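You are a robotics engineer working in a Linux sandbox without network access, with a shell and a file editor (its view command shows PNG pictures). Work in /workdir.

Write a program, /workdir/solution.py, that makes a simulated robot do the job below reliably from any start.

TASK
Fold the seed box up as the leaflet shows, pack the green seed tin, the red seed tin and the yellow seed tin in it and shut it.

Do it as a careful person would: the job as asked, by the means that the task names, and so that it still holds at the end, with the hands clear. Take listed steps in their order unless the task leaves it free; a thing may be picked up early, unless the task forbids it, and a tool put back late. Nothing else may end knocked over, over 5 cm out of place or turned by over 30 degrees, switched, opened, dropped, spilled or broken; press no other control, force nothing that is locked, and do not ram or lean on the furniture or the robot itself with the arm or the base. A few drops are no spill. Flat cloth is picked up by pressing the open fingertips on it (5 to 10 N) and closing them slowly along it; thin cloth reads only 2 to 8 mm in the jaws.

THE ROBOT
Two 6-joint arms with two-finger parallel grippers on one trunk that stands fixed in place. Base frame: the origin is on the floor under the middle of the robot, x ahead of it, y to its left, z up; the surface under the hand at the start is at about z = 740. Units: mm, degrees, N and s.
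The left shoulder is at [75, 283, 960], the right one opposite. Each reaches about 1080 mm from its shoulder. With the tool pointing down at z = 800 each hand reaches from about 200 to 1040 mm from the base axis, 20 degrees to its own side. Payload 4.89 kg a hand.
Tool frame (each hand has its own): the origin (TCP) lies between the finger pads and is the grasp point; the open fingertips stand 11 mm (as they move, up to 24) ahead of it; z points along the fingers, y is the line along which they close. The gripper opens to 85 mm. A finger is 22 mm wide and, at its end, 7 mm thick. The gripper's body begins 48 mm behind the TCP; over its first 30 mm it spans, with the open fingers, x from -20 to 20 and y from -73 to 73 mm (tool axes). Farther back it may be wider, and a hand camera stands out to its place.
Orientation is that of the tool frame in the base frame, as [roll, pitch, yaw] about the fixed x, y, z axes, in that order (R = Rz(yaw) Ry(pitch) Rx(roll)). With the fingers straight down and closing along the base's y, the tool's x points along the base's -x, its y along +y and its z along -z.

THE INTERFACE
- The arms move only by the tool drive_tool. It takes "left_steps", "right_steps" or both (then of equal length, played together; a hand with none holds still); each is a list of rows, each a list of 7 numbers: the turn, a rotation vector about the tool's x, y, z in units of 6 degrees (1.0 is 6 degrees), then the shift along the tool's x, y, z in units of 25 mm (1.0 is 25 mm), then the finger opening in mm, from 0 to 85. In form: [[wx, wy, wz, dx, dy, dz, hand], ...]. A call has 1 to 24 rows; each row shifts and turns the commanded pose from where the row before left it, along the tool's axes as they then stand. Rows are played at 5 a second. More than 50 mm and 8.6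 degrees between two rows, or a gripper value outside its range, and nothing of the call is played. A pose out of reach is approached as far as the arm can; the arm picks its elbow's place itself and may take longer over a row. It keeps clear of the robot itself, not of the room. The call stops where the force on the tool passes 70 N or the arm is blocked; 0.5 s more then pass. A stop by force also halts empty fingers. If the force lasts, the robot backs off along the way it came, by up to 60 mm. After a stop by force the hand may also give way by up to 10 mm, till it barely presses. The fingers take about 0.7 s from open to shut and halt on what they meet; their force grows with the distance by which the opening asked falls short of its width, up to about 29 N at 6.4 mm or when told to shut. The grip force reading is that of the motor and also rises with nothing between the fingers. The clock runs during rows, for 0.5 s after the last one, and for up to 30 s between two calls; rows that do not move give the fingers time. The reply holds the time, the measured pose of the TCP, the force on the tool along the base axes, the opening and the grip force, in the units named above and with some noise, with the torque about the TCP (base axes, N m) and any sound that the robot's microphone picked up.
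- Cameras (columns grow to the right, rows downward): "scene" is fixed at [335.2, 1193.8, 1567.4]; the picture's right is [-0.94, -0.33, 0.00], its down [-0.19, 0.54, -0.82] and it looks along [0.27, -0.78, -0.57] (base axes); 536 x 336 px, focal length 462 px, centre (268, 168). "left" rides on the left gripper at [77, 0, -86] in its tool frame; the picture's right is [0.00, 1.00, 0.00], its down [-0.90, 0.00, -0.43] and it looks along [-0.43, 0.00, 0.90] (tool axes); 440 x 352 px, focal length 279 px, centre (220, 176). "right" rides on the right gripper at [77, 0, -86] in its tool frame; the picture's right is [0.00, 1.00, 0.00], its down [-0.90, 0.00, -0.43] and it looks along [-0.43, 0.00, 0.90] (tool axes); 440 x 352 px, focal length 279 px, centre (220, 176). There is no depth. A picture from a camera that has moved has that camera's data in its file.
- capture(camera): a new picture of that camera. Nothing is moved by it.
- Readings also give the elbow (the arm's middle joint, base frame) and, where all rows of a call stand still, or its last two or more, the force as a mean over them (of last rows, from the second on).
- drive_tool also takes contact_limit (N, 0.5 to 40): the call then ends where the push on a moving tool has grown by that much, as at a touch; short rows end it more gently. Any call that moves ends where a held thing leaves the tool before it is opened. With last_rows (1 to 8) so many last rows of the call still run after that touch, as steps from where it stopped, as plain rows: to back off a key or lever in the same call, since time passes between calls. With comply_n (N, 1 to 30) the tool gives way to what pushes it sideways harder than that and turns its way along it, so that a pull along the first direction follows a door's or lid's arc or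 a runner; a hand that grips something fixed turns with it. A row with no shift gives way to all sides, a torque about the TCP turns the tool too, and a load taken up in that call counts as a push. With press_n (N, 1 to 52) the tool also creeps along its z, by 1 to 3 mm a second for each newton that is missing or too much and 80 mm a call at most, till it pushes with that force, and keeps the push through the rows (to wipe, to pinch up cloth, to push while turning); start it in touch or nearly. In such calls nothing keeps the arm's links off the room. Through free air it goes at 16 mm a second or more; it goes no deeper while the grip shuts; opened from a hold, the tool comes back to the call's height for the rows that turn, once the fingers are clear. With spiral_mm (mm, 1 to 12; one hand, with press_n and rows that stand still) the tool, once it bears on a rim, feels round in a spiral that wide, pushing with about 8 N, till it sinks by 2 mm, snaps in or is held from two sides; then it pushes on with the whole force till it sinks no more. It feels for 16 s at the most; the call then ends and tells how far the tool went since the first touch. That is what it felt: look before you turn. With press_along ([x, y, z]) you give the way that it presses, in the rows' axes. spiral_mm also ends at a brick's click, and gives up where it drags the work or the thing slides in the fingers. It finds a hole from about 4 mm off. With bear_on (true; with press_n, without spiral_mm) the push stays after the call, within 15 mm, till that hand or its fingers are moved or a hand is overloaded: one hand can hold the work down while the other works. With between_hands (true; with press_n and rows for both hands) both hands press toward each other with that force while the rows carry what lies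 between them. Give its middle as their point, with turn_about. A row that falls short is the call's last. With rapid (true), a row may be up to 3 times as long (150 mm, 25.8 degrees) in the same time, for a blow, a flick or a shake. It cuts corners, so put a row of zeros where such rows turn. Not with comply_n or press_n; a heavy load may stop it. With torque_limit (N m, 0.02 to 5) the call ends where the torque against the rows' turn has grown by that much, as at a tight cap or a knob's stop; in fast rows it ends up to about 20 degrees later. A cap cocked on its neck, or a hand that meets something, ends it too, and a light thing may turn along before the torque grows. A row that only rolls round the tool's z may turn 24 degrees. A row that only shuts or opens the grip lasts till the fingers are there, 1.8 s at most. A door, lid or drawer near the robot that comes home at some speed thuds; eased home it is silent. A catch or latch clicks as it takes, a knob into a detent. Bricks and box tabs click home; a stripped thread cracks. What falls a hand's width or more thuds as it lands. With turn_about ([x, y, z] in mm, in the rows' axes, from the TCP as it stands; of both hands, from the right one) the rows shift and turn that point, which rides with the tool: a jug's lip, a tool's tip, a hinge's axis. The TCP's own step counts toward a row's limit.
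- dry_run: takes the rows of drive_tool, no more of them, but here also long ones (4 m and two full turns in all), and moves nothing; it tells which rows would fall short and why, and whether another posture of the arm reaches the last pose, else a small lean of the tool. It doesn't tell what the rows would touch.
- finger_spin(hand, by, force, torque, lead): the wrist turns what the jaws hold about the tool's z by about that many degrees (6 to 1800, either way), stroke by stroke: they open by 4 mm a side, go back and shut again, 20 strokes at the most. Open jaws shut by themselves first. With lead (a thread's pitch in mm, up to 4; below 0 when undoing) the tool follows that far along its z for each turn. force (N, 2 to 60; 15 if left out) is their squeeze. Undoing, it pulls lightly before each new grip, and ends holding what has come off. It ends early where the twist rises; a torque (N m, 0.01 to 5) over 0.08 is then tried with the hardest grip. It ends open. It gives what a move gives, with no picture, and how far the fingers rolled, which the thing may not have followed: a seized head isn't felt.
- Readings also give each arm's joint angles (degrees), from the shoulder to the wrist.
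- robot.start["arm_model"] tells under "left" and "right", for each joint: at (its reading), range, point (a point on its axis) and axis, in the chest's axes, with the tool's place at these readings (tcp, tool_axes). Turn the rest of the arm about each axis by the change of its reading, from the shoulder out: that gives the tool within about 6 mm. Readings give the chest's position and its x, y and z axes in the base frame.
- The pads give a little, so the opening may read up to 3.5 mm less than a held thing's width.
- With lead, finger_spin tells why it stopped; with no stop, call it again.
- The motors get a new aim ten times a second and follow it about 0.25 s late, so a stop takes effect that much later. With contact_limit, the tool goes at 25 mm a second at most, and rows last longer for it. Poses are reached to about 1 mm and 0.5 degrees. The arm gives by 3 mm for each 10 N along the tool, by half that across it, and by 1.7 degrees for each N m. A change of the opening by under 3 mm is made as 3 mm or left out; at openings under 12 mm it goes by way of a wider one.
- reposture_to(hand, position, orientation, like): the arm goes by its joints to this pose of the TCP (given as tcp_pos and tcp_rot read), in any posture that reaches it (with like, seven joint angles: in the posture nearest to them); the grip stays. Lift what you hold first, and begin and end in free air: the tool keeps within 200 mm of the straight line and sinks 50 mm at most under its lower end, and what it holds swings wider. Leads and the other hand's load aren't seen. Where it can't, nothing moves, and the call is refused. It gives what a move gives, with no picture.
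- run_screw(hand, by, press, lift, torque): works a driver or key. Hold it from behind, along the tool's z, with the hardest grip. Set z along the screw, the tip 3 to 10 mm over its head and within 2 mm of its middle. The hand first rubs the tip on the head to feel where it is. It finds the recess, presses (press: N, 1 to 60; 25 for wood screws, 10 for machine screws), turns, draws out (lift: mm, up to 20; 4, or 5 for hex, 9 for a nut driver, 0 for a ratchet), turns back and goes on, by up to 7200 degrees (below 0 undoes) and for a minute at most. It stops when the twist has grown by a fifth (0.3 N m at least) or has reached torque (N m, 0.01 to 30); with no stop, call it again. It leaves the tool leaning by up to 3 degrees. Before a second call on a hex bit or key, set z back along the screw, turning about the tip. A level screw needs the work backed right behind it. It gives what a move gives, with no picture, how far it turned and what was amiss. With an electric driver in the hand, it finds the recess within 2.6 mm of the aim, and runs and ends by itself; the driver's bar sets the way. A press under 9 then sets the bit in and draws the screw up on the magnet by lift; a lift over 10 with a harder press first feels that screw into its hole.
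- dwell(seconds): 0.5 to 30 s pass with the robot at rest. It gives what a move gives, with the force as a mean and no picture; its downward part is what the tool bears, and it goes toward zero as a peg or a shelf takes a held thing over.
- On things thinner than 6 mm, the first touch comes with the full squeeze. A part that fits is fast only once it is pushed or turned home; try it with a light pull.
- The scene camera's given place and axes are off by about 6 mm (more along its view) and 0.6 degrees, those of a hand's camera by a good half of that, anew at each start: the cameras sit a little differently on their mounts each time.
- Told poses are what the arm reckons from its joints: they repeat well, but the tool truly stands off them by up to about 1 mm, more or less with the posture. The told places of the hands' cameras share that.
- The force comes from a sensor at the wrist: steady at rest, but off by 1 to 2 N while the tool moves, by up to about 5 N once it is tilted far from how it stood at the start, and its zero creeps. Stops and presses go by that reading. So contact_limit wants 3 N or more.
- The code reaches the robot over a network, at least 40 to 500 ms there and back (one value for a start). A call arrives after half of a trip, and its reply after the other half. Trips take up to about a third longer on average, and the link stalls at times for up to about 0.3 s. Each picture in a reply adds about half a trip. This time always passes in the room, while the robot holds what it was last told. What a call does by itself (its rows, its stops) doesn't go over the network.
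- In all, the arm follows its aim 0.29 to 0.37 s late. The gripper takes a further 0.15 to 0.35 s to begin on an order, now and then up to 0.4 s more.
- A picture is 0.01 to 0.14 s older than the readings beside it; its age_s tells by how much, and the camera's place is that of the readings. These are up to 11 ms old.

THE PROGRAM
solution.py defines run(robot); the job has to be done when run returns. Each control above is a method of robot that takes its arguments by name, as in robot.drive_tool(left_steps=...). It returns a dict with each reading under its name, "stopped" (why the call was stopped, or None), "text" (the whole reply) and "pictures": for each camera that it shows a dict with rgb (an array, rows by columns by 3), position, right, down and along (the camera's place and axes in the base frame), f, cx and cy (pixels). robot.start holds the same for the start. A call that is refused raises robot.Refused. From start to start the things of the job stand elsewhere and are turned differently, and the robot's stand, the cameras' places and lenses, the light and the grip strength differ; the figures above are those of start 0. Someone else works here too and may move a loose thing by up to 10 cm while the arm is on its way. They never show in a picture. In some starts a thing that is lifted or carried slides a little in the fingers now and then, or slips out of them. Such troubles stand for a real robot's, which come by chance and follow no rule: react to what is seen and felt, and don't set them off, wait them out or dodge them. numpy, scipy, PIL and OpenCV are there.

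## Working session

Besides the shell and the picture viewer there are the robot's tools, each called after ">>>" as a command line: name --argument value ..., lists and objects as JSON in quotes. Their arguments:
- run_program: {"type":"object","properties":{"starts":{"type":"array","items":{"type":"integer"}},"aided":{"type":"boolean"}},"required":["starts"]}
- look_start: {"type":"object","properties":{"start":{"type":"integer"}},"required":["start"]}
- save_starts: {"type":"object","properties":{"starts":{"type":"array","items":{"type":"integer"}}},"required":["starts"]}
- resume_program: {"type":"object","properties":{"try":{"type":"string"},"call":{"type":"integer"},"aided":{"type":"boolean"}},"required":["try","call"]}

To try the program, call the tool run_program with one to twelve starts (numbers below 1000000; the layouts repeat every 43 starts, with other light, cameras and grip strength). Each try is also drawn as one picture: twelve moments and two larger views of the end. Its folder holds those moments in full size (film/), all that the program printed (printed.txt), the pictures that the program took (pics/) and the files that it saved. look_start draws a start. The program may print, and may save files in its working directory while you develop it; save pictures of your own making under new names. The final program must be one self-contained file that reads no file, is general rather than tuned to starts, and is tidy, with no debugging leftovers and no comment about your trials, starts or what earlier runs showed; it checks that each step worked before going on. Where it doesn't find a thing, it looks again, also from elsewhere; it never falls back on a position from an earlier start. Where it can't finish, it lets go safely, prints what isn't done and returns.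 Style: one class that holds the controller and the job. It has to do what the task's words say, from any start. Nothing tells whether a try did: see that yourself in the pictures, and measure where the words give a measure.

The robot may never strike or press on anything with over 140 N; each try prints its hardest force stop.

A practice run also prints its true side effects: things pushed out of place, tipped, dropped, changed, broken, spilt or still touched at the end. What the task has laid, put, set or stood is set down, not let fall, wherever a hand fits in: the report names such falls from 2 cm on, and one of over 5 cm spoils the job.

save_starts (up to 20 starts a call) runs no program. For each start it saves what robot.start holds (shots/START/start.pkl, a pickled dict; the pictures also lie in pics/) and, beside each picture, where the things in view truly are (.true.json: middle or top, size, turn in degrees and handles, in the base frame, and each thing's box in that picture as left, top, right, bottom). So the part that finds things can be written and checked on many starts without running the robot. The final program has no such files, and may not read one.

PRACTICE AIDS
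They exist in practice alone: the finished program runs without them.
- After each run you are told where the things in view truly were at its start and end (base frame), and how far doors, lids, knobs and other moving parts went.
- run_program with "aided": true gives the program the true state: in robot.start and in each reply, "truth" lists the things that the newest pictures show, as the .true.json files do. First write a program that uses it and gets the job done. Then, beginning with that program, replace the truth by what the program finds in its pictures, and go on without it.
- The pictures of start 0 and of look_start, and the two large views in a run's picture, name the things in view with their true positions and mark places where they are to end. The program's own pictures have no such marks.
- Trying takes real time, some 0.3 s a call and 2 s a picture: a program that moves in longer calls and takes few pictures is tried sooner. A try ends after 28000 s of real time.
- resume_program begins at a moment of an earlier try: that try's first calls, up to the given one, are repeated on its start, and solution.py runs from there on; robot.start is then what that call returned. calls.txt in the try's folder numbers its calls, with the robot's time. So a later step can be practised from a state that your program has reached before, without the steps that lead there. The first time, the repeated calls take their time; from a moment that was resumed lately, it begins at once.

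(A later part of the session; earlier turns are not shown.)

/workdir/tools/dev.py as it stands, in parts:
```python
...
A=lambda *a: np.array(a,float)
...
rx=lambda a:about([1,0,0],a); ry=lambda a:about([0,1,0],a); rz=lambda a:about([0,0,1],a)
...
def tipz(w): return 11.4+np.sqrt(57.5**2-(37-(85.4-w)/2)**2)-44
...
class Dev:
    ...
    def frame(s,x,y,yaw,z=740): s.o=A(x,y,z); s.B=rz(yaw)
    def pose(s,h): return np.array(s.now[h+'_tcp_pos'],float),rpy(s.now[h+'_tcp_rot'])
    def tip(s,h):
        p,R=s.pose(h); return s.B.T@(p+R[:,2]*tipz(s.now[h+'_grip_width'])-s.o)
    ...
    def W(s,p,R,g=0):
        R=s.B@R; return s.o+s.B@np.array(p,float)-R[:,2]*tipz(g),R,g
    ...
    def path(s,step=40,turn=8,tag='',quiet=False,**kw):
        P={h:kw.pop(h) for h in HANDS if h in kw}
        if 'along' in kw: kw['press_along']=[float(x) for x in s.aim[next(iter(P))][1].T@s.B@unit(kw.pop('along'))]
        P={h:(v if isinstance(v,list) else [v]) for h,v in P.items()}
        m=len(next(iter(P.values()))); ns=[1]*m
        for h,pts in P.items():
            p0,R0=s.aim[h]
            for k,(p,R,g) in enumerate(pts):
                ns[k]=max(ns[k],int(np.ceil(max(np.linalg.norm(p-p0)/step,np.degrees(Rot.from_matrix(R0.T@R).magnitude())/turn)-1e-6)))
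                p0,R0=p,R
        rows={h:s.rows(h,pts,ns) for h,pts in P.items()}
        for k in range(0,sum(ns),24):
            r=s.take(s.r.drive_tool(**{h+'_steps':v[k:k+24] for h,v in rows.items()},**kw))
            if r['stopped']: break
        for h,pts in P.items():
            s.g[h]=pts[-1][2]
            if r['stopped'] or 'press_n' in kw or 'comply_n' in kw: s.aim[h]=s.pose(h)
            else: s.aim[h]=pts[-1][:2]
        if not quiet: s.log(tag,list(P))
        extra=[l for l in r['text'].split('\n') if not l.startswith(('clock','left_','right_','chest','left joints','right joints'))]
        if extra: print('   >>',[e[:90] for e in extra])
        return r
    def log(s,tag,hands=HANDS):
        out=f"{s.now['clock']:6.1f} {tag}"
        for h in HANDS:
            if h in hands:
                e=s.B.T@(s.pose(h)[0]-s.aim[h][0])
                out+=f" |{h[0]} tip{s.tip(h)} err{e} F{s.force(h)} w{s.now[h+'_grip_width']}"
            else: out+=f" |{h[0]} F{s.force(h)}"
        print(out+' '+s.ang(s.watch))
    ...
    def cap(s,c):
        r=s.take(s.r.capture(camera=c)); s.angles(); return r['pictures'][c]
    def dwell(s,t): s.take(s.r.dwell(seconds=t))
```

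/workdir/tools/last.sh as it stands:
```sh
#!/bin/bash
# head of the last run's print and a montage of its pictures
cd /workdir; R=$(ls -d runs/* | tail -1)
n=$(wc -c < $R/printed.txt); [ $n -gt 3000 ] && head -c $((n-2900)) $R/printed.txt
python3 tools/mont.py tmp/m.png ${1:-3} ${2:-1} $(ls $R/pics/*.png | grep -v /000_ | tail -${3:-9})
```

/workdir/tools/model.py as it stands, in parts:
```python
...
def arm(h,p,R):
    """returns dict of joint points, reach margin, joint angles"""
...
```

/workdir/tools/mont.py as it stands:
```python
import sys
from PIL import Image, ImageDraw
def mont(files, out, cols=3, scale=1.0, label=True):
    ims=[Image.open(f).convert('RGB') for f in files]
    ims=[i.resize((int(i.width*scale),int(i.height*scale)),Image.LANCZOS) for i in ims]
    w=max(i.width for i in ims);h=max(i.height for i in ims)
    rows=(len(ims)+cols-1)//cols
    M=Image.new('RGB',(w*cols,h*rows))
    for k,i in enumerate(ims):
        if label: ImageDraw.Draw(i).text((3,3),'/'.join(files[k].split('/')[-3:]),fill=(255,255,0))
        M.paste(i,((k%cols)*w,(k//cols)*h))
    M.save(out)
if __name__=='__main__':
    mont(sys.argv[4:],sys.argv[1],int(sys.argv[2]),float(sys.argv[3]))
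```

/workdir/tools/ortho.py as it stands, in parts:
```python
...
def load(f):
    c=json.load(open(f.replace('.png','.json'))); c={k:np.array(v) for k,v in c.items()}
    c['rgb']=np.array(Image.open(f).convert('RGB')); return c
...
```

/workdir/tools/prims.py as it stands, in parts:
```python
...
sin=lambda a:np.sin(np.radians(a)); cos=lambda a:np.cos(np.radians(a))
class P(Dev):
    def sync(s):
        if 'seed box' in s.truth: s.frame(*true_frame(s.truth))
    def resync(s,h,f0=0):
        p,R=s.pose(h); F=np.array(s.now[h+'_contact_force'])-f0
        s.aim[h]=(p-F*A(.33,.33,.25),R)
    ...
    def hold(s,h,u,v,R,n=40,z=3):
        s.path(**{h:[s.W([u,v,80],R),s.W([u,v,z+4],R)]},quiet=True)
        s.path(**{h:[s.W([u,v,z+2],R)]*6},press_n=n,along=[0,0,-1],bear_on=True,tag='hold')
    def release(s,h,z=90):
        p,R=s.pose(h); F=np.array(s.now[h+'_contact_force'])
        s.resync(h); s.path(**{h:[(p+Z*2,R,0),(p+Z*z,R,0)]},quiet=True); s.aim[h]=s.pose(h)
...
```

View /workdir/tmp/m.png

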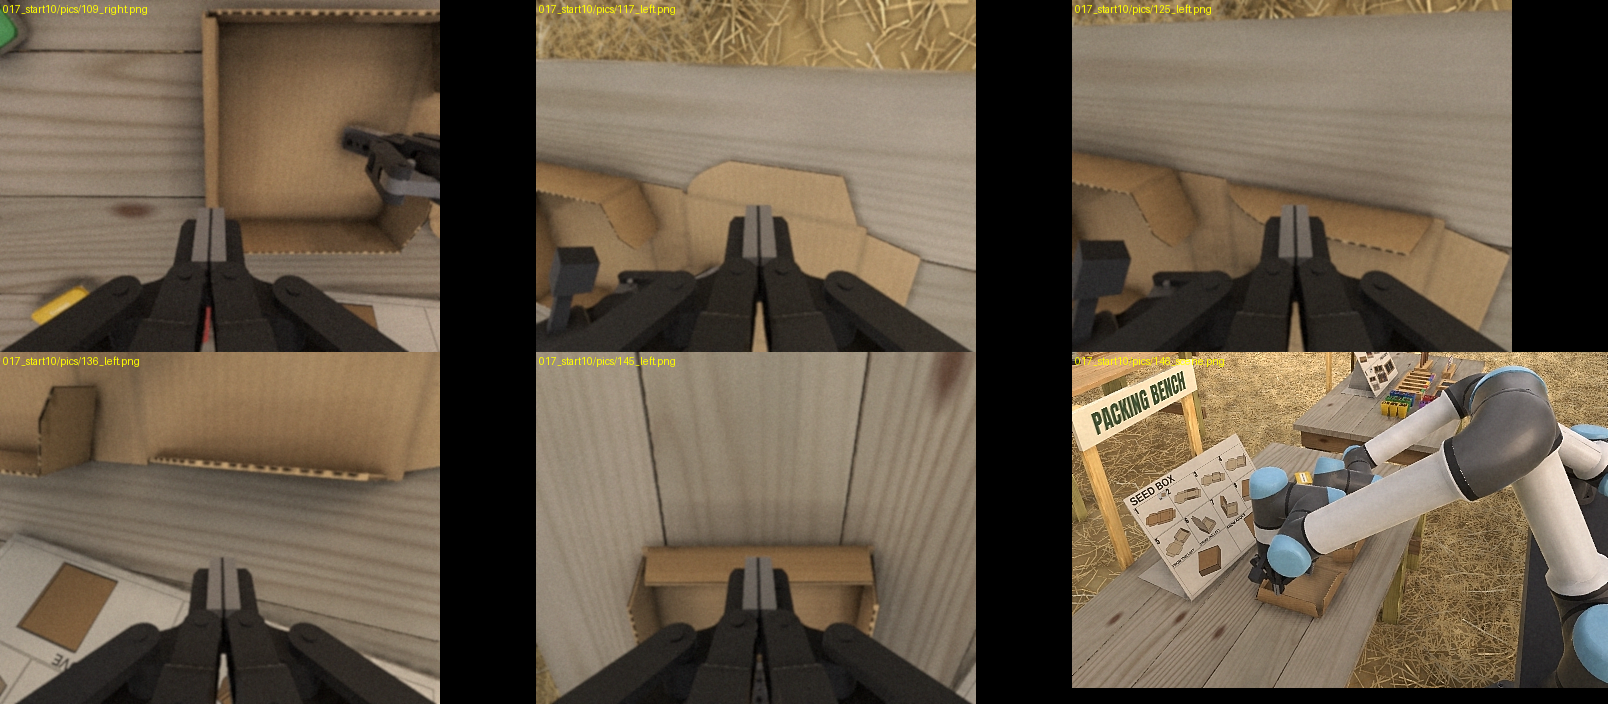

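```bash
cd /workdir
python3 - <<'E'
import json,glob,numpy as np
for s in range(20):
    t=json.load(open(f'shots/{s}/pics/000_scene.true.json')); t=t['things'] if isinstance(t,dict) else t
    b=[x for x in t if x['name']=='seed box']; tins=[x for x in t if x['name']=='seed tin']
    print(s,b[0]['centre'][:2] if b else None,b[0]['yaw'] if b else None,[(x['centre'][:2],int(x['yaw']),int(np.hypot(x['centre'][0]-60,x['centre'][1]+420))) for x in tins])
E
cat tmp/poses.json | head -c 1500
cat > exp/e11.py <<'E'
import sys; sys.path.insert(0,'/workdir/tools')
from prims import *
H=A(0,91.4,1.5)
def run(robot):
    d=P(robot); W=d.W; d.frame(716,15,0); d.sync()
    d.watch=('LLW','RLW','LF','L','BW')
    d.release('right',100)
    d.hold('right',0,-30,rx(25)@D,30); d.sync()
    g=A(0,314.5,14)
    d.path(left=[W(g+Z*60,D,40),W(g,rx(4)@D,40)])
    d.path(left=[W(g,rx(4)@D,0)]*5,tag='pinch')
    d.path(left=[W(H+rx(a)@(g-H),rx(4+a)@D,0) for a in np.linspace(0,45,12)[1:]],tag='lift')
    d.path(left=[W(H+rx(a)@(g-H),rx(4+a)@D,0) for a in np.linspace(45,20,4)[1:]],tag='lower')
    a=20; R=rx(4+a)@D; p=H+rx(a)@(g-H)
    d.path(left=[W(p,R,40)]*3+[W(p-R[:,2]*55,R,40)],tag='let go')
    R=rx(-45)@D; pt=lambda a,r:H+r*A(0,cos(a),sin(a))
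    d.path(left=[W([0,360,130],rx(-20)@D),W([0,350,45],R)],tag='behind'); d.cap('left')
    for seg in (((8,195),(20,195),(35,195)),((50,190),(65,180)),((80,170),(90,160)),((98,160),)):
        d.path(left=[W(pt(*x),R) for x in seg],step=12,tag='raise')
    d.dwell(5); d.cap('scene')
    d.path(left=[W(pt(a,r),R) for a,r in ((80,170),(60,190),(40,210),(25,240))],step=25,tag='back')
    d.release('right',120); d.cap('right'); d.sync()
    tins=[(604,-266,28),(945,-106,-3),(936,-251,124)]
    for (x,y,yaw),(u,v,t) in zip(tins,((0,50,0),(38,-24,90),(-38,-24,90))):
        yaw=(yaw-t+90)%180-90+t
        R=rz(yaw)@D; tilt=0
        p=d.B.T@(A(x,y,740)-d.o); R=d.B.T@R
        if x>940: R=R@ry(8)
        d.path(right=[W(p+Z*100,R,80),W(p+Z*30,R,80),W(p+Z*5,R,80)],tag='at')
        q=d.aim['right'][0]
        r=d.path(right=[(q-Z*0,d.aim['right'][1],0)]*5,tag='grip'); w=r['right_grip_width']; print(r['right_grip_force'])
        C=lambda p,R:W(p,R,w)[:2]+(0,)
        d.path(right=C(p+Z*110,R),tag='up'); d.dwell(1); d.log('weigh')
        R2=rz(t)@D
        if x>940: R2=R2@ry(8)
        z=d.B.T@(q-d.o); z=z[2]-tipz(w)
        d.path(right=[C([u,v,110],R2),C([u,v,z+8],R2)],tag='over')
        d.path(right=C([u,v,z+1],R2),step=4,contact_limit=4,tag='down')
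        p,R=d.aim['right']
        d.path(right=[(p,R,63)]*4+[(p+Z*100,R,63)],tag='off')
    d.cap('right')
E
cp exp/e11.py solution.py; tail -1 runs/017_start10/calls.txt
```

```text
0 [777.0, 216.0] -3.0 [([653.0, -119.0], -137, 665), ([802.0, -133.0], 127, 795), ([955.0, -119.0], -72, 944)]
1 [686.0, 198.0] 2.0 [([597.0, -169.0], -56, 592), ([771.0, -71.0], 146, 792), ([874.0, -109.0], 87, 871)]
2 [824.0, 218.0] 13.0 [([682.0, -64.0], 140, 716), ([818.0, -199.0], 114, 789), ([1012.0, -67.0], 151, 1015)]
3 [743.0, 218.0] 12.0 [([639.0, -25.0], 3, 700), ([740.0, -133.0], -123, 738), ([859.0, -180.0], 107, 834)]
4 [773.0, 283.0] 12.0 [([699.0, -137.0], -146, 698), ([729.0, -10.0], -55, 784), ([864.0, -192.0], -153, 835)]
5 [829.0, 102.0] 23.0 [([751.0, -225.0], -167, 717), ([715.0, -110.0], 125, 724), ([956.0, -222.0], -109, 917)]
6 [669.0, 110.0] 20.0 [([596.0, -236.0], 80, 566), ([767.0, -185.0], -127, 745), ([908.0, -241.0], 93, 866)]
7 [803.0, 146.0] 28.0 [([893.0, -138.0], -9, 879), ([677.0, -127.0], -131, 683), ([838.0, -261.0], 142, 794)]
8 [655.0, 139.0] 1.0 [([670.0, -135.0], 27, 673), ([701.0, -291.0], -123, 653), ([961.0, -141.0], 93, 943)]
9 [815.0, 207.0] 4.0 [([741.0, -161.0], -73, 728), ([911.0, -59.0], -89, 924), ([936.0, -186.0], 22, 906)]
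10 [707.0, 12.0] 0.0 [([604.0, -266.0], 28, 565), ([945.0, -106.0], -3, 939), ([936.0, -251.0], 124, 892)]
11 [838.0, 5.0] 26.0 [([661.0, -118.0], 83, 672), ([674.0, -303.0], -83, 625), ([935.0, -264.0], 144, 888)]
12 [752.0, 239.0] -22.0 [([740.0, -213.0], -97, 710), ([758.0, -50.0], 2, 790), ([859.0, -269.0], 101, 813)]
13 [804.0, 289.0] -18.0 [([662.0, -159.0], 107, 656), ([717.0, -41.0], -142, 758), ([879.0, -43.0], -11, 901)]
14 [762.0, 68.0] 7.0 [([849.0, -387.0], 18, 789), ([764.0, -231.0], 90, 728), ([967.0, -128.0], 59, 952)]
15 [628.0, 144.0] 1.0 [([911.0, -42.0], 92, 931), ([688.0, -144.0], -114, 685), ([803.0, -159.0], 67, 787)]
16 [747.0, 202.0] 2.0 [([956.0, -66.0], 87, 963), ([783.0, -71.0], 160, 802), ([727.0, -250.0], 128, 688)]
17 [596.0, 141.0] -11.0 [([630.0, -158.0], -112, 627), ([546.0, -324.0], 128, 495), ([789.0, -189.0], -3, 764)]
18 [808.0, 199.0] -15.0 [([876.0, -235.0], 15, 836), ([754.0, -146.0], -41, 746), ([1017.0, -206.0], -9, 980)]
19 [713.0, 176.0] -4.0 [([684.0, -119.0], 108, 692), ([836.0, -110.0], -120, 835), ([789.0, -223.0], 34, 755)]
{"0": [777.0, 216.0, -2.582177686945013], "1": [686.0, 198.0, 2.2754564382542033], "2": [824.0, 218.0, 12.650325617114287], "3": [743.0, 218.0, 12.421253408938279], "4": [773.0, 283.0, 12.200468727380784], "5": [829.0, 102.0, 23.066114958936957], "6": [669.0, 110.0, 19.67645868138719], "7": [803.0, 146.0, 27.69388597373863], "8": [655.0, 139.0, 1.2761800436674293], "9": [815.0, 207.0, 4.115926658744953], "10": [707.0, 12.0, -0.335713616182199], "11": [838.0, 5.0, 26.413073338514096], "12": [752.0, 239.0, -21.862362420286466], "13": [804.0, 289.0, -18.345143599422116], "14": [762.0, 68.0, 6.827744354783864], "15": [628.0, 144.0, 1.457308230433425], "16": [747.0, 202.0, 1.7934110835296593], "17": [596.0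, 141.0, -10.985497778967549], "18": [808.0, 199.0, -14.593268218899308], "19": [713.0, 176.0, -3.6629432927667063]}112 220.3 s capture
```

```bash
cd /workdir; sed -i 's/ry(8)/ry(-8)/g' exp/e11.py; cp exp/e11.py solution.py
```

```text
(no output)
```

>>> resume_program --try "runs/017_start10" --call 112 --aided true

```text
start 10: the program ran to its end; ended at 313 s after 42 calls; force stops 1, the hardest at 70 N; side effects: none; picture: runs/018_start10/film.png
truly, at the start (base frame, mm): seed box middle [707.0, 12.0, 741.0], turned 0.0 degrees; seed tin middle [604.0, -266.0, 749.0], turned 28.0 degrees; seed box inside top [707.0, 13.0, 743.0], turned 0.0 degrees; seed tin middle [945.0, -106.0, 749.0], turned -3.0 degrees; seed tin middle [936.0, -251.0, 749.0], turned 124.0 degrees; seed box left back ear middle [586.0, 129.0, 741.0], turned to 0.0 degrees (shut 90.0, open 0.0); seed box left lid wing middle [596.0, 245.0, 741.0], turned to 0.0 degrees (shut 90.0, open 0.0); seed box inner wall middle [706.0, -163.0, 741.0], turned to -0.0 degrees (shut 90.0, open 0.0); seed box wall top middle [707.0, -134.0, 741.0], turned to -0.0 degrees (shut 90.0, open 0.0); seed box left front ear middle [585.0, -105.0, 741.0], turned to -0.0 degrees (shut 90.0, open 0.0); seed box front wall middle [707.0, -106.0, 741.0], turned to -0.0 degrees (shut 90.0, open 0.0); seed box left side middle [585.0, 12.0, 741.0], turned to 0.0 degrees (shut 90.0, open 0.0); seed box back wall middle [708.0, 129.0, 741.0], turned to -0.0 degrees (shut 90.0, open 0.0); seed box lid middle [708.0, 241.0, 741.0], turned to 0.0 degrees (shut 90.0, open 0.0); seed box lid flap middle [709.0, 349.0, 741.0], turned to 0.0 degrees (shut 90.0, open 0.0); seed box right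 front ear middle [829.0, -106.0, 741.0], turned to -0.0 degrees (shut 90.0, open 0.0)
truly, at the end (base frame, mm): seed box middle [714.0, 10.0, 742.0], turned 0.0 degrees; seed tin middle [713.0, 59.0, 752.0], turned 0.0 degrees; seed box inside top [714.0, 12.0, 743.0], turned 0.0 degrees; seed tin middle [945.0, -106.0, 749.0], turned -3.0 degrees; seed tin middle [936.0, -251.0, 749.0], turned 124.0 degrees; seed box lid flap middle [712.0, 319.0, 787.0], turned to 94.2 degrees (shut 90.0, open 0.0); seed box right back ear middle [784.0, 109.0, 767.0], turned to 69.0 degrees (shut 90.0, open 0.0); seed box lid middle [713.0, 238.0, 754.0], turned to 8.3 degrees (shut 90.0, open 0.0); seed box right lid wing middle [800.0, 239.0, 774.0], turned to 102.9 degrees (shut 90.0, open 0.0); seed box left lid wing middle [622.0, 238.0, 774.0], turned to 92.0 degrees (shut 90.0, open 0.0); seed box back wall middle [714.0, 127.0, 741.0], turned to 0.0 degrees (shut 90.0, open 0.0); seed box right side middle [811.0, 10.0, 767.0], turned to 89.8 degrees (shut 90.0, open 0.0); seed box left back ear middle [644.0, 107.0, 767.0], turned to 69.7 degrees (shut 90.0, open 0.0); seed box left side middle [618.0, 9.0, 767.0], turned to 89.8 degrees (shut 90.0, open 0.0); seed box wall top middle [715.0, -79.0, 792.0], turned to 94.9 degrees (shut 90.0, open 0.0); seed box right front ear middle [782.0, -78.0, 767.0], turned to 89.6 degrees (shut 90.0, open 0.0)
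truly, parts that move: seed box left back ear turns from 90 (shut) to 0 (open) degrees: 0 at the start, 0 to 69.8 on the way, 69.7 at the end; seed box left lid wing turns from 90 (shut) to 0 (open) degrees: 0 at the start, 0 to 172 on the way, 92 at the end; seed box inner wall turns from 90 (shut) to 0 (open) degrees: -0 at the start, -0 to 102 on the way, 84.3 at the end; seed box wall top turns from 90 (shut) to 0 (open) degrees: -0 at the start, -0 to 95.1 on the way, 94.9 at the end; seed box left front ear turns from 90 (shut) to 0 (open) degrees: -0 at the start, -0 to 90.4 on the way, 89.6 at the end; seed box front wall turns from 90 (shut) to 0 (open) degrees: -0 at the start, -0 to 90.3 on the way, 89.5 at the end; seed box left side turns from 90 (shut) to 0 (open) degrees: 0 at the start, 0 to 89.8 on the way, 89.8 at the end; seed box back wall turns from 90 (shut) to 0 (open) degrees: -0 at the start, -3.4 to 0.2 on the way, 0 at the end
right hand out of reach, approached as far as the arm can: row 11 (row 11: joint 3 at its ', 'stops so far: 1, the hardest at 70 N']
 294.7 down |l F[0.3 0.8 0.4] |r tip[112.1 118.3  92.1] err[ 72.1 144.3  97.4] F[-0.3 -0.3  0. ] w0.0 [714.0, 10.0, 742.0] 0.0 t0 BW=0.0 LLW=92.0 L=8.3 LF=94.2 RLW=102.9
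   >> ['stops so far: 1, the hardest at 70 N']
 297.3 off |l F[ 1.4 -0.   0.3] |r tip[110.5 117.4 120.6] err[ 70.9 143.7  19.9] F[-1.2 -1.1 -0.3] w63.7 [714.0, 10.0, 742.0] 0.0 t0 BW=0.0 LLW=92.0 L=8.3 LF=94.2 RLW=102.9
   >> ['right hand out of reach, approached as far as the arm can: row 5 (row 5: joint 3 at its en', 'stops so far: 1, the hardest at 70 N']
 300.3 at |l F[0.6 0.6 0.5] |r tip[  84.6 -184.1   37.5] err[-135.1   78.6   32.4] F[0.2 0.5 0.2] w80.3 [714.0, 10.0, 742.0] 0.0 t0 BW=0.0 LLW=92.0 L=8.3 LF=94.2 RLW=102.9
   >> ['stops so far: 1, the hardest at 70 N']
 303.3 grip |l F[1.  0.5 0.2] |r tip[  84.5 -184.5   26.3] err[-135.1   78.7   32.4] F[0.1 0.4 0.2] w0.0 [714.0, 10.0, 742.0] 0.0 t0 BW=0.0 LLW=92.0 L=8.3 LF=94.2 RLW=102.9
   >> ['stops so far: 1, the hardest at 70 N']
12.8
 304.8 up |l F[1.2 1.1 0.4] |r tip[  85.6 -179.7  142.4] err[-134.1   83.5   32.4] F[-0.4  0.2 -0.7] w0.0 [714.0, 10.0, 742.0] 0.0 t0 BW=0.0 LLW=92.0 L=8.3 LF=94.2 RLW=102.9
   >> ['stops so far: 1, the hardest at 70 N']
 306.4 weigh |l tip[ -0.1 313.  102.9] err[ 0.4  0.4 -0. ] F[1.1 1.2 0.4] w0.0 |r tip[  85.5 -179.6  142. ] err[-134.2   83.6   32. ] F[-0.3  0.5 -0.2] w0.0 [714.0, 10.0, 742.0] 0.0 t0 BW=0.0 LLW=92.0 L=8.3 LF=94.2 RLW=102.9
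 308.8 over |l F[ 2.   0.5 -0.5] |r tip[ 58.  120.6 129. ] err[ 96.1 145.5 127.1] F[0.1 1.1 0.2] w0.0 [714.0, 10.0, 742.0] 0.0 t0 BW=0.0 LLW=92.0 L=8.3 LF=94.2 RLW=102.9
   >> ['right hand out of reach, approached as far as the arm can: row 8 (row 8: joint 3 at its en', 'stops so far: 1, the hardest at 70 N']
 310.0 down |l F[2.  1.  0.1] |r tip[ 58.  120.5 122.9] err[ 96.  145.4 128. ] F[0.  0.2 0. ] w0.0 [714.0, 10.0, 742.0] 0.0 t0 BW=0.0 LLW=92.0 L=8.3 LF=94.2 RLW=102.9
   >> ['stops so far: 1, the hardest at 70 N']
 312.3 off |l F[ 1.6  0.5 -0.3] |r tip[ 56.7 120.4 149.8] err[ 94.7 145.1  49.2] F[ 0.1  0.2 -0.7] w62.7 [714.0, 10.0, 742.0] 0.0 t0 BW=0.0 LLW=92.0 L=8.3 LF=94.2 RLW=102.9
   >> ['right hand out of reach, approached as far as the arm can: row 5 (row 5: joint 3 at its en', 'stops so far: 1, the hardest at 70 N']
       ([714.0, 10.0, 742.0], 0.0, 0) BW=0 LBE=70 LLW=92 LS=90 L=8 LF=94 RBE=69 RFE=90 RLW=103 RS=90 WT=95
```

```bash
cd /workdir; bash tools/last.sh 2 1 4
```

```text
   >> ['stops so far: 1, the hardest at 70 N', 'stopped in row 8 (right hand): the force on the tool passed its limit at 70 N (the reading']
 226.4 hold |l F[-0.2  0.3  0. ] |r tip[  2.2 -30.7  15.8] err[0. 0. 0.] F[-6.4  1.3 29.9] w0.0 [714.0, 13.0, 742.0] 0.0 t0 BW=-0.3 L=0.0 LF=94.1 RLW=103.0
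   >> ['stops so far: 1, the hardest at 70 N']
 230.0  |l tip[  0.5 315.   14.1] err[0.5 0.6 0.1] F[0.2 1.  1. ] w40.0 |r F[-7.9  2.5 30.1] [714.0, 13.0, 742.0] 0.0 t0 LLW=92.0 L=0.0 LF=94.1 RLW=103.0
   >> ['stops so far: 1, the hardest at 70 N']
 231.8 pinch |l tip[  0.1 315.3  13.9] err[0.1 0.7 0. ] F[-0.6  3.1  0. ] w2.9 |r F[-6.8  2.4 29.6] [714.0, 13.0, 742.0] 0.0 t0 LLW=92.0 L=0.0 LF=94.5 RLW=103.0
   >> ['stops so far: 1, the hardest at 70 N']
 234.7 lift |l tip[ -0.1 241.1 168.4] err[-0.1  0.7  0.5] F[0.5 2.8 0.2] w2.9 |r F[-4.8 -0.6 29.7] [714.0, 12.0, 749.0] 1.0 t5 LLW=92.0 L=39.0 LF=88.3 RLW=103.0
   >> ['stops so far: 1, the hardest at 70 N']
 236.7 lower |l tip[  0.6 296.7  89.6] err[ 0.5 -0.2  0.2] F[-1.   0.3 -0.2] w3.2 |r F[-3.4  2.3 29.5] [714.0, 12.0, 745.0] 0.0 t2 LLW=92.0 L=18.8 LF=91.6 RLW=103.0
   >> ['stops so far: 1, the hardest at 70 N']
 238.5 let go |l tip[  0.1 274.9 140. ] err[0.1 0.6 0.2] F[-0.9  1.6 -0.1] w40.0 |r F[-2.8  4.4 28.9] [715.0, 12.0, 744.0] 0.0 t2 LLW=92.0 L=11.3 LF=91.5 RLW=103.0
   >> ['stops so far: 1, the hardest at 70 N']
 242.1 behind |l tip[ -0.2 349.5  45. ] err[-0.1 -0.5 -0. ] F[1.1 0.8 0.3] w0.0 |r F[-3.1  3.8 29.7] [715.0, 12.0, 744.0] 1.0 t2 BW=-3.2 L=11.3 LF=91.5 RLW=103.0
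   >> ['stops so far: 1, the hardest at 70 N']
       ([715.0, 12.0, 744.0], 1.0, 2) BW=-3 FW=89 IW=84 LBE=70 LFE=90 LS=90 L=11 LF=92 RBE=69 RFE=90 RS=90 WT=95
 246.1 raise |l tip[ -0.7 250.4 113.7] err[-0.7 -0.7  0.4] F[ 1.7  0.9 -0.3] w0.0 |r F[-2.3  4.1 29. ] [715.0, 11.0, 743.0] 0.0 t1 LLW=92.0 L=7.7 LF=94.2 RLW=102.9
   >> ['stops so far: 1, the hardest at 70 N']
 249.7 raise |l tip[ -0.1 167.3 165.2] err[-0.1 -0.2  0.6] F[ 1.3  1.5 -0.4] w0.0 |r F[-2.3  3.6 28.7] [715.0, 11.0, 743.0] 0.0 t1 BW=-3.4 LLW=92.0 L=7.7
   >> ['stops so far: 1, the hardest at 70 N']
 251.9 raise |l tip[  0.5  91.6 162. ] err[0.6 0.2 0.6] F[1.8 1.2 0.2] w0.0 |r F[-2.3  4.1 28.5] [715.0, 10.0, 743.0] 0.0 t1 BW=-3.2 L=7.7 RLW=102.9
   >> ['stops so far: 1, the hardest at 70 N']
 253.1 raise |l tip[  0.3  69.4 160.3] err[0.3 0.2 0.5] F[1.  1.1 0.7] w0.0 |r F[-2.1  4.2 28.7] [715.0, 10.0, 743.0] 0.0 t1 BW=-3.2 L=7.7 RLW=102.9
   >> ['stops so far: 1, the hardest at 70 N']
       ([715.0, 10.0, 743.0], 0.0, 1) BW=-3 FW=90 IW=84 LBE=70 LFE=90 LS=90 L=8 RBE=69 RFE=90 RLW=103 RS=90 WT=95
 262.1 back |l tip[ -0.2 309.5 103.3] err[-0.1  0.7  0.3] F[2.2 0.4 0.4] w0.0 |r F[ 0.2  3.8 27.9] [715.0, 10.0, 743.0] 0.0 t1 BW=-3.2 L=7.8 LF=94.2
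   >> ['stops so far: 1, the hardest at 70 N']
   >> ['stops so far: 1, the hardest at 70 N']
       ([714.0, 10.0, 742.0], 0.0, 1) FW=90 IW=84 LBE=70 LLW=92 LS=90 L=8 LF=94 RBE=69 RFE=90 RLW=103 RS=90 WT=95
 266.8 at |l F[1.6 1.2 0.7] |r tip[-111.6 -275.2    5.2] err[ 0.8 -0.6  0.1] F[-0.4  0.7  0.2] w80.3 [714.0, 10.0, 742.0] 0.0 t1 BW=-2.3 LLW=92.0 L=8.2 LF=94.2 RLW=102.9
   >> ['stops so far: 1, the hardest at 70 N']
 269.1 grip |l F[1.8 1.1 0.8] |r tip[-111.5 -275.4   -0.6] err[ 0.8 -0.7  1.7] F[-1.2  0.3  5. ] w53.8 [714.0, 10.0, 742.0] 0.0 t1 BW=-2.3 LLW=92.0 L=8.2 LF=94.2 RLW=102.9
   >> ['stops so far: 1, the hardest at 70 N']
19.8
 270.5 up |l F[1.2 1.2 0. ] |r tip[-112.  -275.3  109.5] err[ 0.4 -0.6 -0.5] F[-0.4  0.  -0.1] w53.8 [714.0, 10.0, 742.0] 0.0 t1 BW=-2.3 LLW=92.0 L=8.2 LF=94.2 RLW=102.9
   >> ['stops so far: 1, the hardest at 70 N']
 272.2 weigh |l tip[ -0.1 312.9 102.9] err[ 0.4  0.3 -0. ] F[1.6 1.1 0.1] w0.0 |r tip[-111.9 -275.3  109.9] err[ 0.4 -0.6 -0.1] F[-0.5  0.1 -0.5] w53.8 [714.0, 10.0, 742.0] 0.0 t1 BW=-2.3 LLW=92.0 L=8.2 LF=94.2 RLW=102.9
 275.4 over |l F[1.1 0.8 1.5] |r tip[ 0.2 49.7  5.1] err[ 0.2 -0.2 -0.6] F[ 0.6 -0.5  0. ] w53.8 [714.0, 10.0, 742.0] 0.0 t1 BW=-2.3 L=8.2 LF=94.2 RLW=102.9
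   >> ['stops so far: 1, the hardest at 70 N']
 276.6 down |l F[1.2 0.7 1.3] |r tip[ 0.2 49.8  2.2] err[0. 0. 0.] F[0.  0.8 0.8] w53.8 [714.0, 10.0, 742.0] 0.0 t0 BW=0.0 L=8.3 LF=94.2 RLW=102.9
   >> ['stops so far: 1, the hardest at 70 N', 'stopped in row 2 (right hand): the force on the tool changed by as much as was asked; the ']
 279.2 off |l F[0.8 0.6 0.1] |r tip[  0.2  49.5 104.2] err[-0.  -0.3  0.1] F[-1.1  0.3 -0.4] w62.7 [714.0, 10.0, 742.0] 0.0 t0 BW=0.0 LLW=92.0 L=8.3 LF=94.2 RLW=102.9
   >> ['stops so far: 1, the hardest at 70 N']
 284.7 at |l F[1.4 1.5 0. ] |r tip[162.1 -72.9  42.7] err[-68.3  43.6  37.5] F[-0.6  0.6  0.3] w80.6 [714.0, 10.0, 742.0] 0.0 t0 BW=0.0 LLW=92.0 L=8.3 LF=94.2 RLW=102.9
   >> ['stops so far: 1, the hardest at 70 N']
 287.5 grip |l F[1.6 1.5 0.1] |r tip[161.1 -72.3  31.3] err[-68.2  43.5  37.3] F[-0.7  0.9  0. ] w0.0 [714.0, 10.0, 742.0] 0.0 t0 BW=0.0 LLW=92.0 L=8.3 LF=94.2 RLW=102.9
   >> ['stops so far: 1, the hardest at 70 N']
15.9
 288.9 up |l F[1.3 0.4 0.3] |r tip[162.2 -70.1 108.4] err[-68.7  45.8  -1.6] F[-1.3  0.1 -0.5] w0.0 [714.0, 10.0, 742.0] 0.0 t0 BW=0.0 LLW=92.0 L=8.3 LF=94.2 RLW=102.9
   >> ['right hand out of reach, approached as far as the arm can: row 3 (row 3: joint 3 at its en', 'stops so far: 1, the hardest at 7
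```

View /workdir/tmp/m.png

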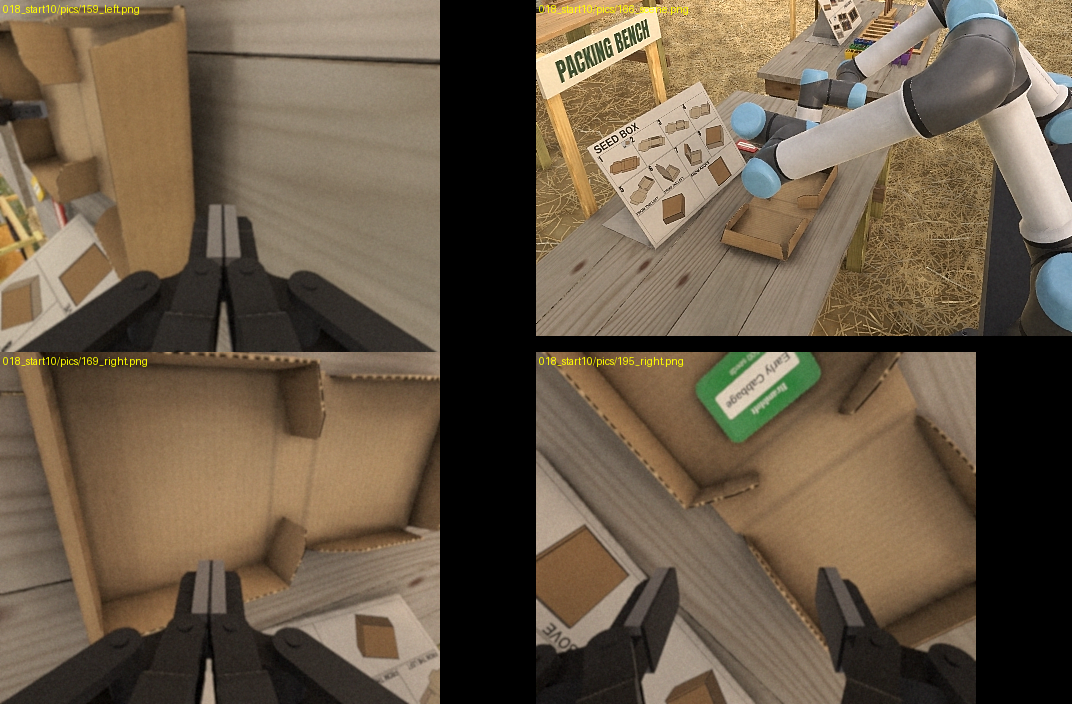

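```bash
cd /workdir; sed -i "s/'left_','right_','chest',/'left_','right_','chest','stops so',/" tools/dev.py
cat > exp/e11.py <<'E'
import sys; sys.path.insert(0,'/workdir/tools')
from prims import *
import model
H=A(0,91.4,1.5)
def run(robot):
    d=P(robot); W=d.W; d.frame(716,15,0); d.sync()
    d.watch=('LLW','RLW','LF','L','BW')
    d.path(left=W([0,296,60],rz(-90)@D)) if 0 else None
    R=rz(-90)@D; c=A(0,315.6,1.5); e=A(0,1,0); r=32; cp=(-11,0)
    pt=lambda a:c+e*(r*cos(a)+1.5*sin(a))+Z*(r*sin(a)-1.5*cos(a))
    d.path(left=[d.C(pt(a),R,cp) for a in np.linspace(75,165,8)])
    d.path(left=[d.C(pt(165),R,cp)]*8,press_n=15,along=[0,0,-1],bear_on=True,tag='flat'); d.dwell(8); d.resync('left')
    d.path(left=[d.C(pt(a),R,cp) for a in np.linspace(165,80,5)[1:]]+[d.C(pt(80)+e*15+Z*50,R,cp)],tag='off'); d.aim['left']=d.pose('left')
    d.release('right',100)
    d.hold('right',0,30,rx(22)@D,30); d.sync()
    g=A(0,312.5,14)
    d.path(left=[W(g+Z*60,D,40),W(g,rx(10)@D,40)])
    d.path(left=[W(g,rx(10)@D,0)]*5,tag='pinch')
    d.path(left=[W(H+rx(a)@(g-H),rx(10+a*.9)@D,0) for a in np.linspace(0,55,12)[1:]],tag='lift')
    d.path(left=[W(H+rx(a)@(g-H),rx(10+a*.9)@D,0) for a in np.linspace(55,25,4)[1:]],tag='lower')
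    a=25; R=rx(10+a*.9)@D; p=H+rx(a)@(g-H)
    d.path(left=[W(p,R,40)]*3+[W(p-R[:,2]*55,R,40)],tag='let go')
    R=rx(-45)@D; pt=lambda a,r:H+r*A(0,cos(a),sin(a))
    d.path(left=[W([0,360,130],rx(-20)@D),W([0,350,25],R)],tag='behind'); d.cap('left')
    for seg in (((5,195),(20,195),(35,195)),((50,190),(65,180)),((80,170),(90,160)),((98,160),)):
        d.path(left=[W(pt(*x),R) for x in seg],step=12,tag='raise')
    d.dwell(5); d.cap('scene')
    d.path(left=[W(pt(a,r),R) for a,r in ((80,170),(60,190),(40,210),(25,240))],step=25,tag='back')
    d.release('right',120); d.cap('right'); d.sync()
    B=lambda x,y,z:d.B.T@(A(x,y,740+z)-d.o)
    R=rz(20)@ry(-20)@D
    d.path(right=[W(B(945,-106,110),R),W(B(945,-106,24),R)])
    d.path(right=[W(B(945,-106,22),R)]*5,press_n=8,along=[0,0,-1],tag='on tin')
    t=d.tip('right')
    d.path(right=W(t+A(-80,-30,0),R),step=10,press_n=8,along=[0,0,-1],tag='drag'); d.release('right',130); d.cap('right')
    print(d.tins)
    far=min(d.tins,key=lambda x:np.hypot(x['centre'][0]-865,x['centre'][1]+136))
    tins=[(604,-266,28),(*far['centre'][:2],far['yaw']),(936,-251,124)]
    for (x,y,yaw),(u,v,t) in zip(tins,((0,50,0),(38,-24,90),(-38,-24,90))):
        yaw=(yaw-t+90)%180-90+t
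        R=d.B.T@rz(yaw)@D; p=B(x,y,0); w=54
        C=lambda p,R,g=0:W(p,R,w)[:2]+(g,)
        print(model.arm('right',*C(p+Z*100,R)[:2])['margin'])
        d.path(right=[C(p+Z*90,R,80),C(p+Z*30,R,80),C(p+Z*4,R,80)],tag='at')
        r=d.path(right=[C(p+Z*4,R)]*5,tag='grip')
        R2=rz(t)@D
        d.path(right=[C(p+Z*90,R),C([u,v,90],R2),C([u,v,14],R2)],tag='over')
        d.path(right=C([u,v,5],R2),step=4,contact_limit=4,tag='down')
        p,R=d.aim['right']
        d.path(right=[(p,R,63)]*4+[(p+Z*90,R,63)],tag='off')
    d.cap('right')
E
cp exp/e11.py solution.py
```

```text
(no output)
```

>>> resume_program --try "runs/017_start10" --call 112 --aided true

```text
start 10: the program ran to its end; ended at 335 s after 46 calls; force stops 0; side effects: none; picture: runs/019_start10/film.png
truly, at the start (base frame, mm): seed box middle [707.0, 12.0, 741.0], turned 0.0 degrees; seed tin middle [604.0, -266.0, 749.0], turned 28.0 degrees; seed box inside top [707.0, 13.0, 743.0], turned 0.0 degrees; seed tin middle [945.0, -106.0, 749.0], turned -3.0 degrees; seed tin middle [936.0, -251.0, 749.0], turned 124.0 degrees; seed box left back ear middle [586.0, 129.0, 741.0], turned to 0.0 degrees (shut 90.0, open 0.0); seed box left lid wing middle [596.0, 245.0, 741.0], turned to 0.0 degrees (shut 90.0, open 0.0); seed box inner wall middle [706.0, -163.0, 741.0], turned to -0.0 degrees (shut 90.0, open 0.0); seed box wall top middle [707.0, -134.0, 741.0], turned to -0.0 degrees (shut 90.0, open 0.0); seed box left front ear middle [585.0, -105.0, 741.0], turned to -0.0 degrees (shut 90.0, open 0.0); seed box front wall middle [707.0, -106.0, 741.0], turned to -0.0 degrees (shut 90.0, open 0.0); seed box left side middle [585.0, 12.0, 741.0], turned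 to 0.0 degrees (shut 90.0, open 0.0); seed box back wall middle [708.0, 129.0, 741.0], turned to -0.0 degrees (shut 90.0, open 0.0); seed box lid middle [708.0, 241.0, 741.0], turned to 0.0 degrees (shut 90.0, open 0.0); seed box lid flap middle [709.0, 349.0, 741.0], turned to 0.0 degrees (shut 90.0, open 0.0); seed box right front ear middle [829.0, -106.0, 741.0], turned to -0.0 degrees (shut 90.0, open 0.0)
truly, at the end (base frame, mm): seed box middle [717.0, 15.0, 741.0], turned 1.0 degrees; seed tin middle [715.0, 65.0, 752.0], turned 1.0 degrees; seed box inside top [717.0, 17.0, 743.0], turned 1.0 degrees; seed tin middle [834.0, -79.0, 781.0], turned -12.0 degrees; seed tin middle [677.0, -9.0, 752.0], turned 91.0 degrees; seed box wall top middle [718.0, -73.0, 793.0], turned to 82.7 degrees (shut 90.0, open 0.0); seed box lid flap middle [714.0, 241.0, 901.0], turned to 93.0 degrees (shut 90.0, open 0.0); seed box left side middle [620.0, 14.0, 767.0], turned to 88.8 degrees (shut 90.0, open 0.0); seed box inner wall middle [718.0, -70.0, 768.0], turned to 96.4 degrees (shut 90.0, open 0.0); seed box front wall middle [718.0, -77.0, 767.0], turned to 89.5 degrees (shut 90.0, open 0.0); seed box lid middle [714.0, 208.0, 820.0], turned to 44.8 degrees (shut 90.0, open 0.0); seed box left back ear middle [647.0, 108.0, 768.0], turned to 79.3 degrees (shut 90.0, open 0.0); seed box right side middle [814.0, 17.0, 767.0], turned to 88.8 degrees (shut 90.0, open 0.0); seed box left lid wing middle [623.0, 192.0, 834.0], turned to 92.0 degrees (shut 90.0, open 0.0); seed box back wall middle [715.0, 132.0, 746.0], turned to 9.3 degrees (shut 90.0, open 0.0); seed box right back ear middle [785.0, 112.0, 768.0], turned to 74.2 degrees (shut 90.0, open 0.0)
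truly, parts that move: seed box left back ear turns from 90 (shut) to 0 (open) degrees: 0 at the start, 0 to 136.4 on the way, 79.3 at the end; seed box left lid wing turns from 90 (shut) to 0 (open) degrees: 0 at the start, 0 to 101.9 on the way, 92 at the end; seed box inner wall turns from 90 (shut) to 0 (open) degrees: -0 at the start, -0 to 96.4 on the way, 96.4 at the end; seed box wall top turns from 90 (shut) to 0 (open) degrees: -0 at the start, -0 to 82.7 on the way, 82.7 at the end; seed box left front ear turns from 90 (shut) to 0 (open) degrees: -0 at the start, -0 to -0 on the way, -0 at the end; seed box front wall turns from 90 (shut) to 0 (open) degrees: -0 at the start, -0 to 89.5 on the way, 89.5 at the end; seed box left side turns from 90 (shut) to 0 (open) degrees: 0 at the start, 0 to 88.9 on the way, 88.8 at the end; seed box back wall turns from 90 (shut) to 0 (open) degrees: -0 at the start, -0.2 to 27.2 on the way, 9.3 at the end
F=93.0
 296.4 over |l F[1.7 0.4 0.6] |r tip[ 1.6 50.2 13.9] err[ 1.7  0.2 -0.1] F[-0.3  0.  -0.4] w54.1 [715.0, 15.0, 741.0] 1.0 t0 BW=9.6 LLW=92.0 L=46.0 LF=93.0
 297.6 down |l F[1.7 0.5 0.4] |r tip[ 0.8 50.  11.8] err[0. 0. 0.] F[-0.5 -0.7  0. ] w54.1 [715.0, 15.0, 741.0] 1.0 t0 BW=9.6 LLW=92.0 L=46.0 LF=93.0
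   >> ['stopped in row 3 (right hand): the force on the tool changed by as much as was asked; the ']
 300.1 off |l F[1.7 0.2 0.8] |r tip[ -0.1  49.7 104.1] err[-1.  -0.3  0.4] F[-1.3 -0.1  0. ] w62.7 [715.0, 15.0, 741.0] 1.0 t0 BW=9.6 LLW=92.0 L=46.0 LF=93.0
58.68005409696946
 306.9 at |l F[0.9 0.8 0. ] |r tip[ 149.8 -153.8   12.6] err[-0.4 -0.9  1.3] F[-0.7  0.8  0.1] w80.0 [715.0, 15.0, 741.0] 1.0 t0 BW=9.6 LLW=92.0 L=46.0 LF=93.0
 309.1 grip |l F[1.  0.9 0.2] |r tip[ 150.  -153.8    5.4] err[-0.3 -0.9  1.4] F[-0.5  0.6  0.5] w54.1 [715.0, 15.0, 741.0] 1.0 t0 BW=9.6 LLW=92.0 L=46.0 LF=93.0
 311.8 over |l F[1.6 0.5 1.1] |r tip[ 82.6 -75.6  87.3] err[0. 0. 0.] F[-0.2 -0.5  0.7] w0.0 [715.0, 15.0, 741.0] 1.0 t0 BW=9.6 LLW=92.0 L=45.9 LF=93.0
   >> ['stopped in row 10 (right hand): the held thing left the tool; the commanded pose is now th']
 319.0 down |l F[1.7 0.5 1.1] |r tip[ 37.8 -24.2   1.9] err[-0.2 -0.1  0.7] F[ 1.1 -1.7  2.8] w0.0 [715.0, 15.0, 741.0] 1.0 t0 BW=9.6 LLW=92.0 L=45.9 LF=93.0
 322.1 off |l F[1.6 0.1 0.5] |r tip[ 37.6 -24.   96.7] err[-0.4  0.1 -0.4] F[-0.3 -0.2 -0.8] w63.4 [717.0, 15.0, 741.0] 1.0 t0 BW=9.3 LLW=92.0 L=44.8 LF=93.0
22.23518848700178
 325.1 at |l F[1.7 0.8 0. ] |r tip[ 217.3 -268.9   10.3] err[-0.6 -0.3 -1. ] F[ 0.2  0.4 -0.2] w80.0 [717.0, 15.0, 741.0] 1.0 t0 BW=9.3 LLW=92.0 L=44.8 LF=93.0
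 327.3 grip |l F[1.6 0.9 0.2] |r tip[ 216.9 -268.8    3.4] err[-1.  -0.2 -0.6] F[-0.4  0.2  1. ] w54.1 [717.0, 15.0, 741.0] 1.0 t0 BW=9.3 LLW=92.0 L=44.8 LF=93.0
 330.9 over |l F[1.6 0.7 0. ] |r tip[-38.5 -23.3  13.7] err[-0.4  0.8 -0.3] F[-1.4 -0.5 -0.4] w54.1 [717.0, 15.0, 741.0] 1.0 t0 BW=9.3 LLW=92.0 L=44.8 LF=93.0
 332.4 down |l F[ 1.7  0.2 -0.1] |r tip[-38.2 -23.3   6.2] err[0. 0. 0.] F[-0.5  0.1  0.9] w54.1 [717.0, 15.0, 741.0] 1.0 t0 BW=9.3 LLW=92.0 L=44.8 LF=93.0
   >> ['stopped in row 3 (right hand): the force on the tool changed by as much as was asked; the ']
 335.0 off |l F[1.4 0.7 0. ] |r tip[-38.8 -23.7  98.2] err[-0.6 -0.4  0.1] F[-1.2  0.3 -0.6] w62.7 [717.0, 15.0, 741.0] 1.0 t0 BW=9.3 LLW=92.0 L=44.8 LF=93.0
       ([717.0, 15.0, 741.0], 1.0, 0) BW=9 FW=90 IW=96 LBE=79 LLW=92 LS=89 L=45 LF=93 RBE=74 RS=89 WT=83
```

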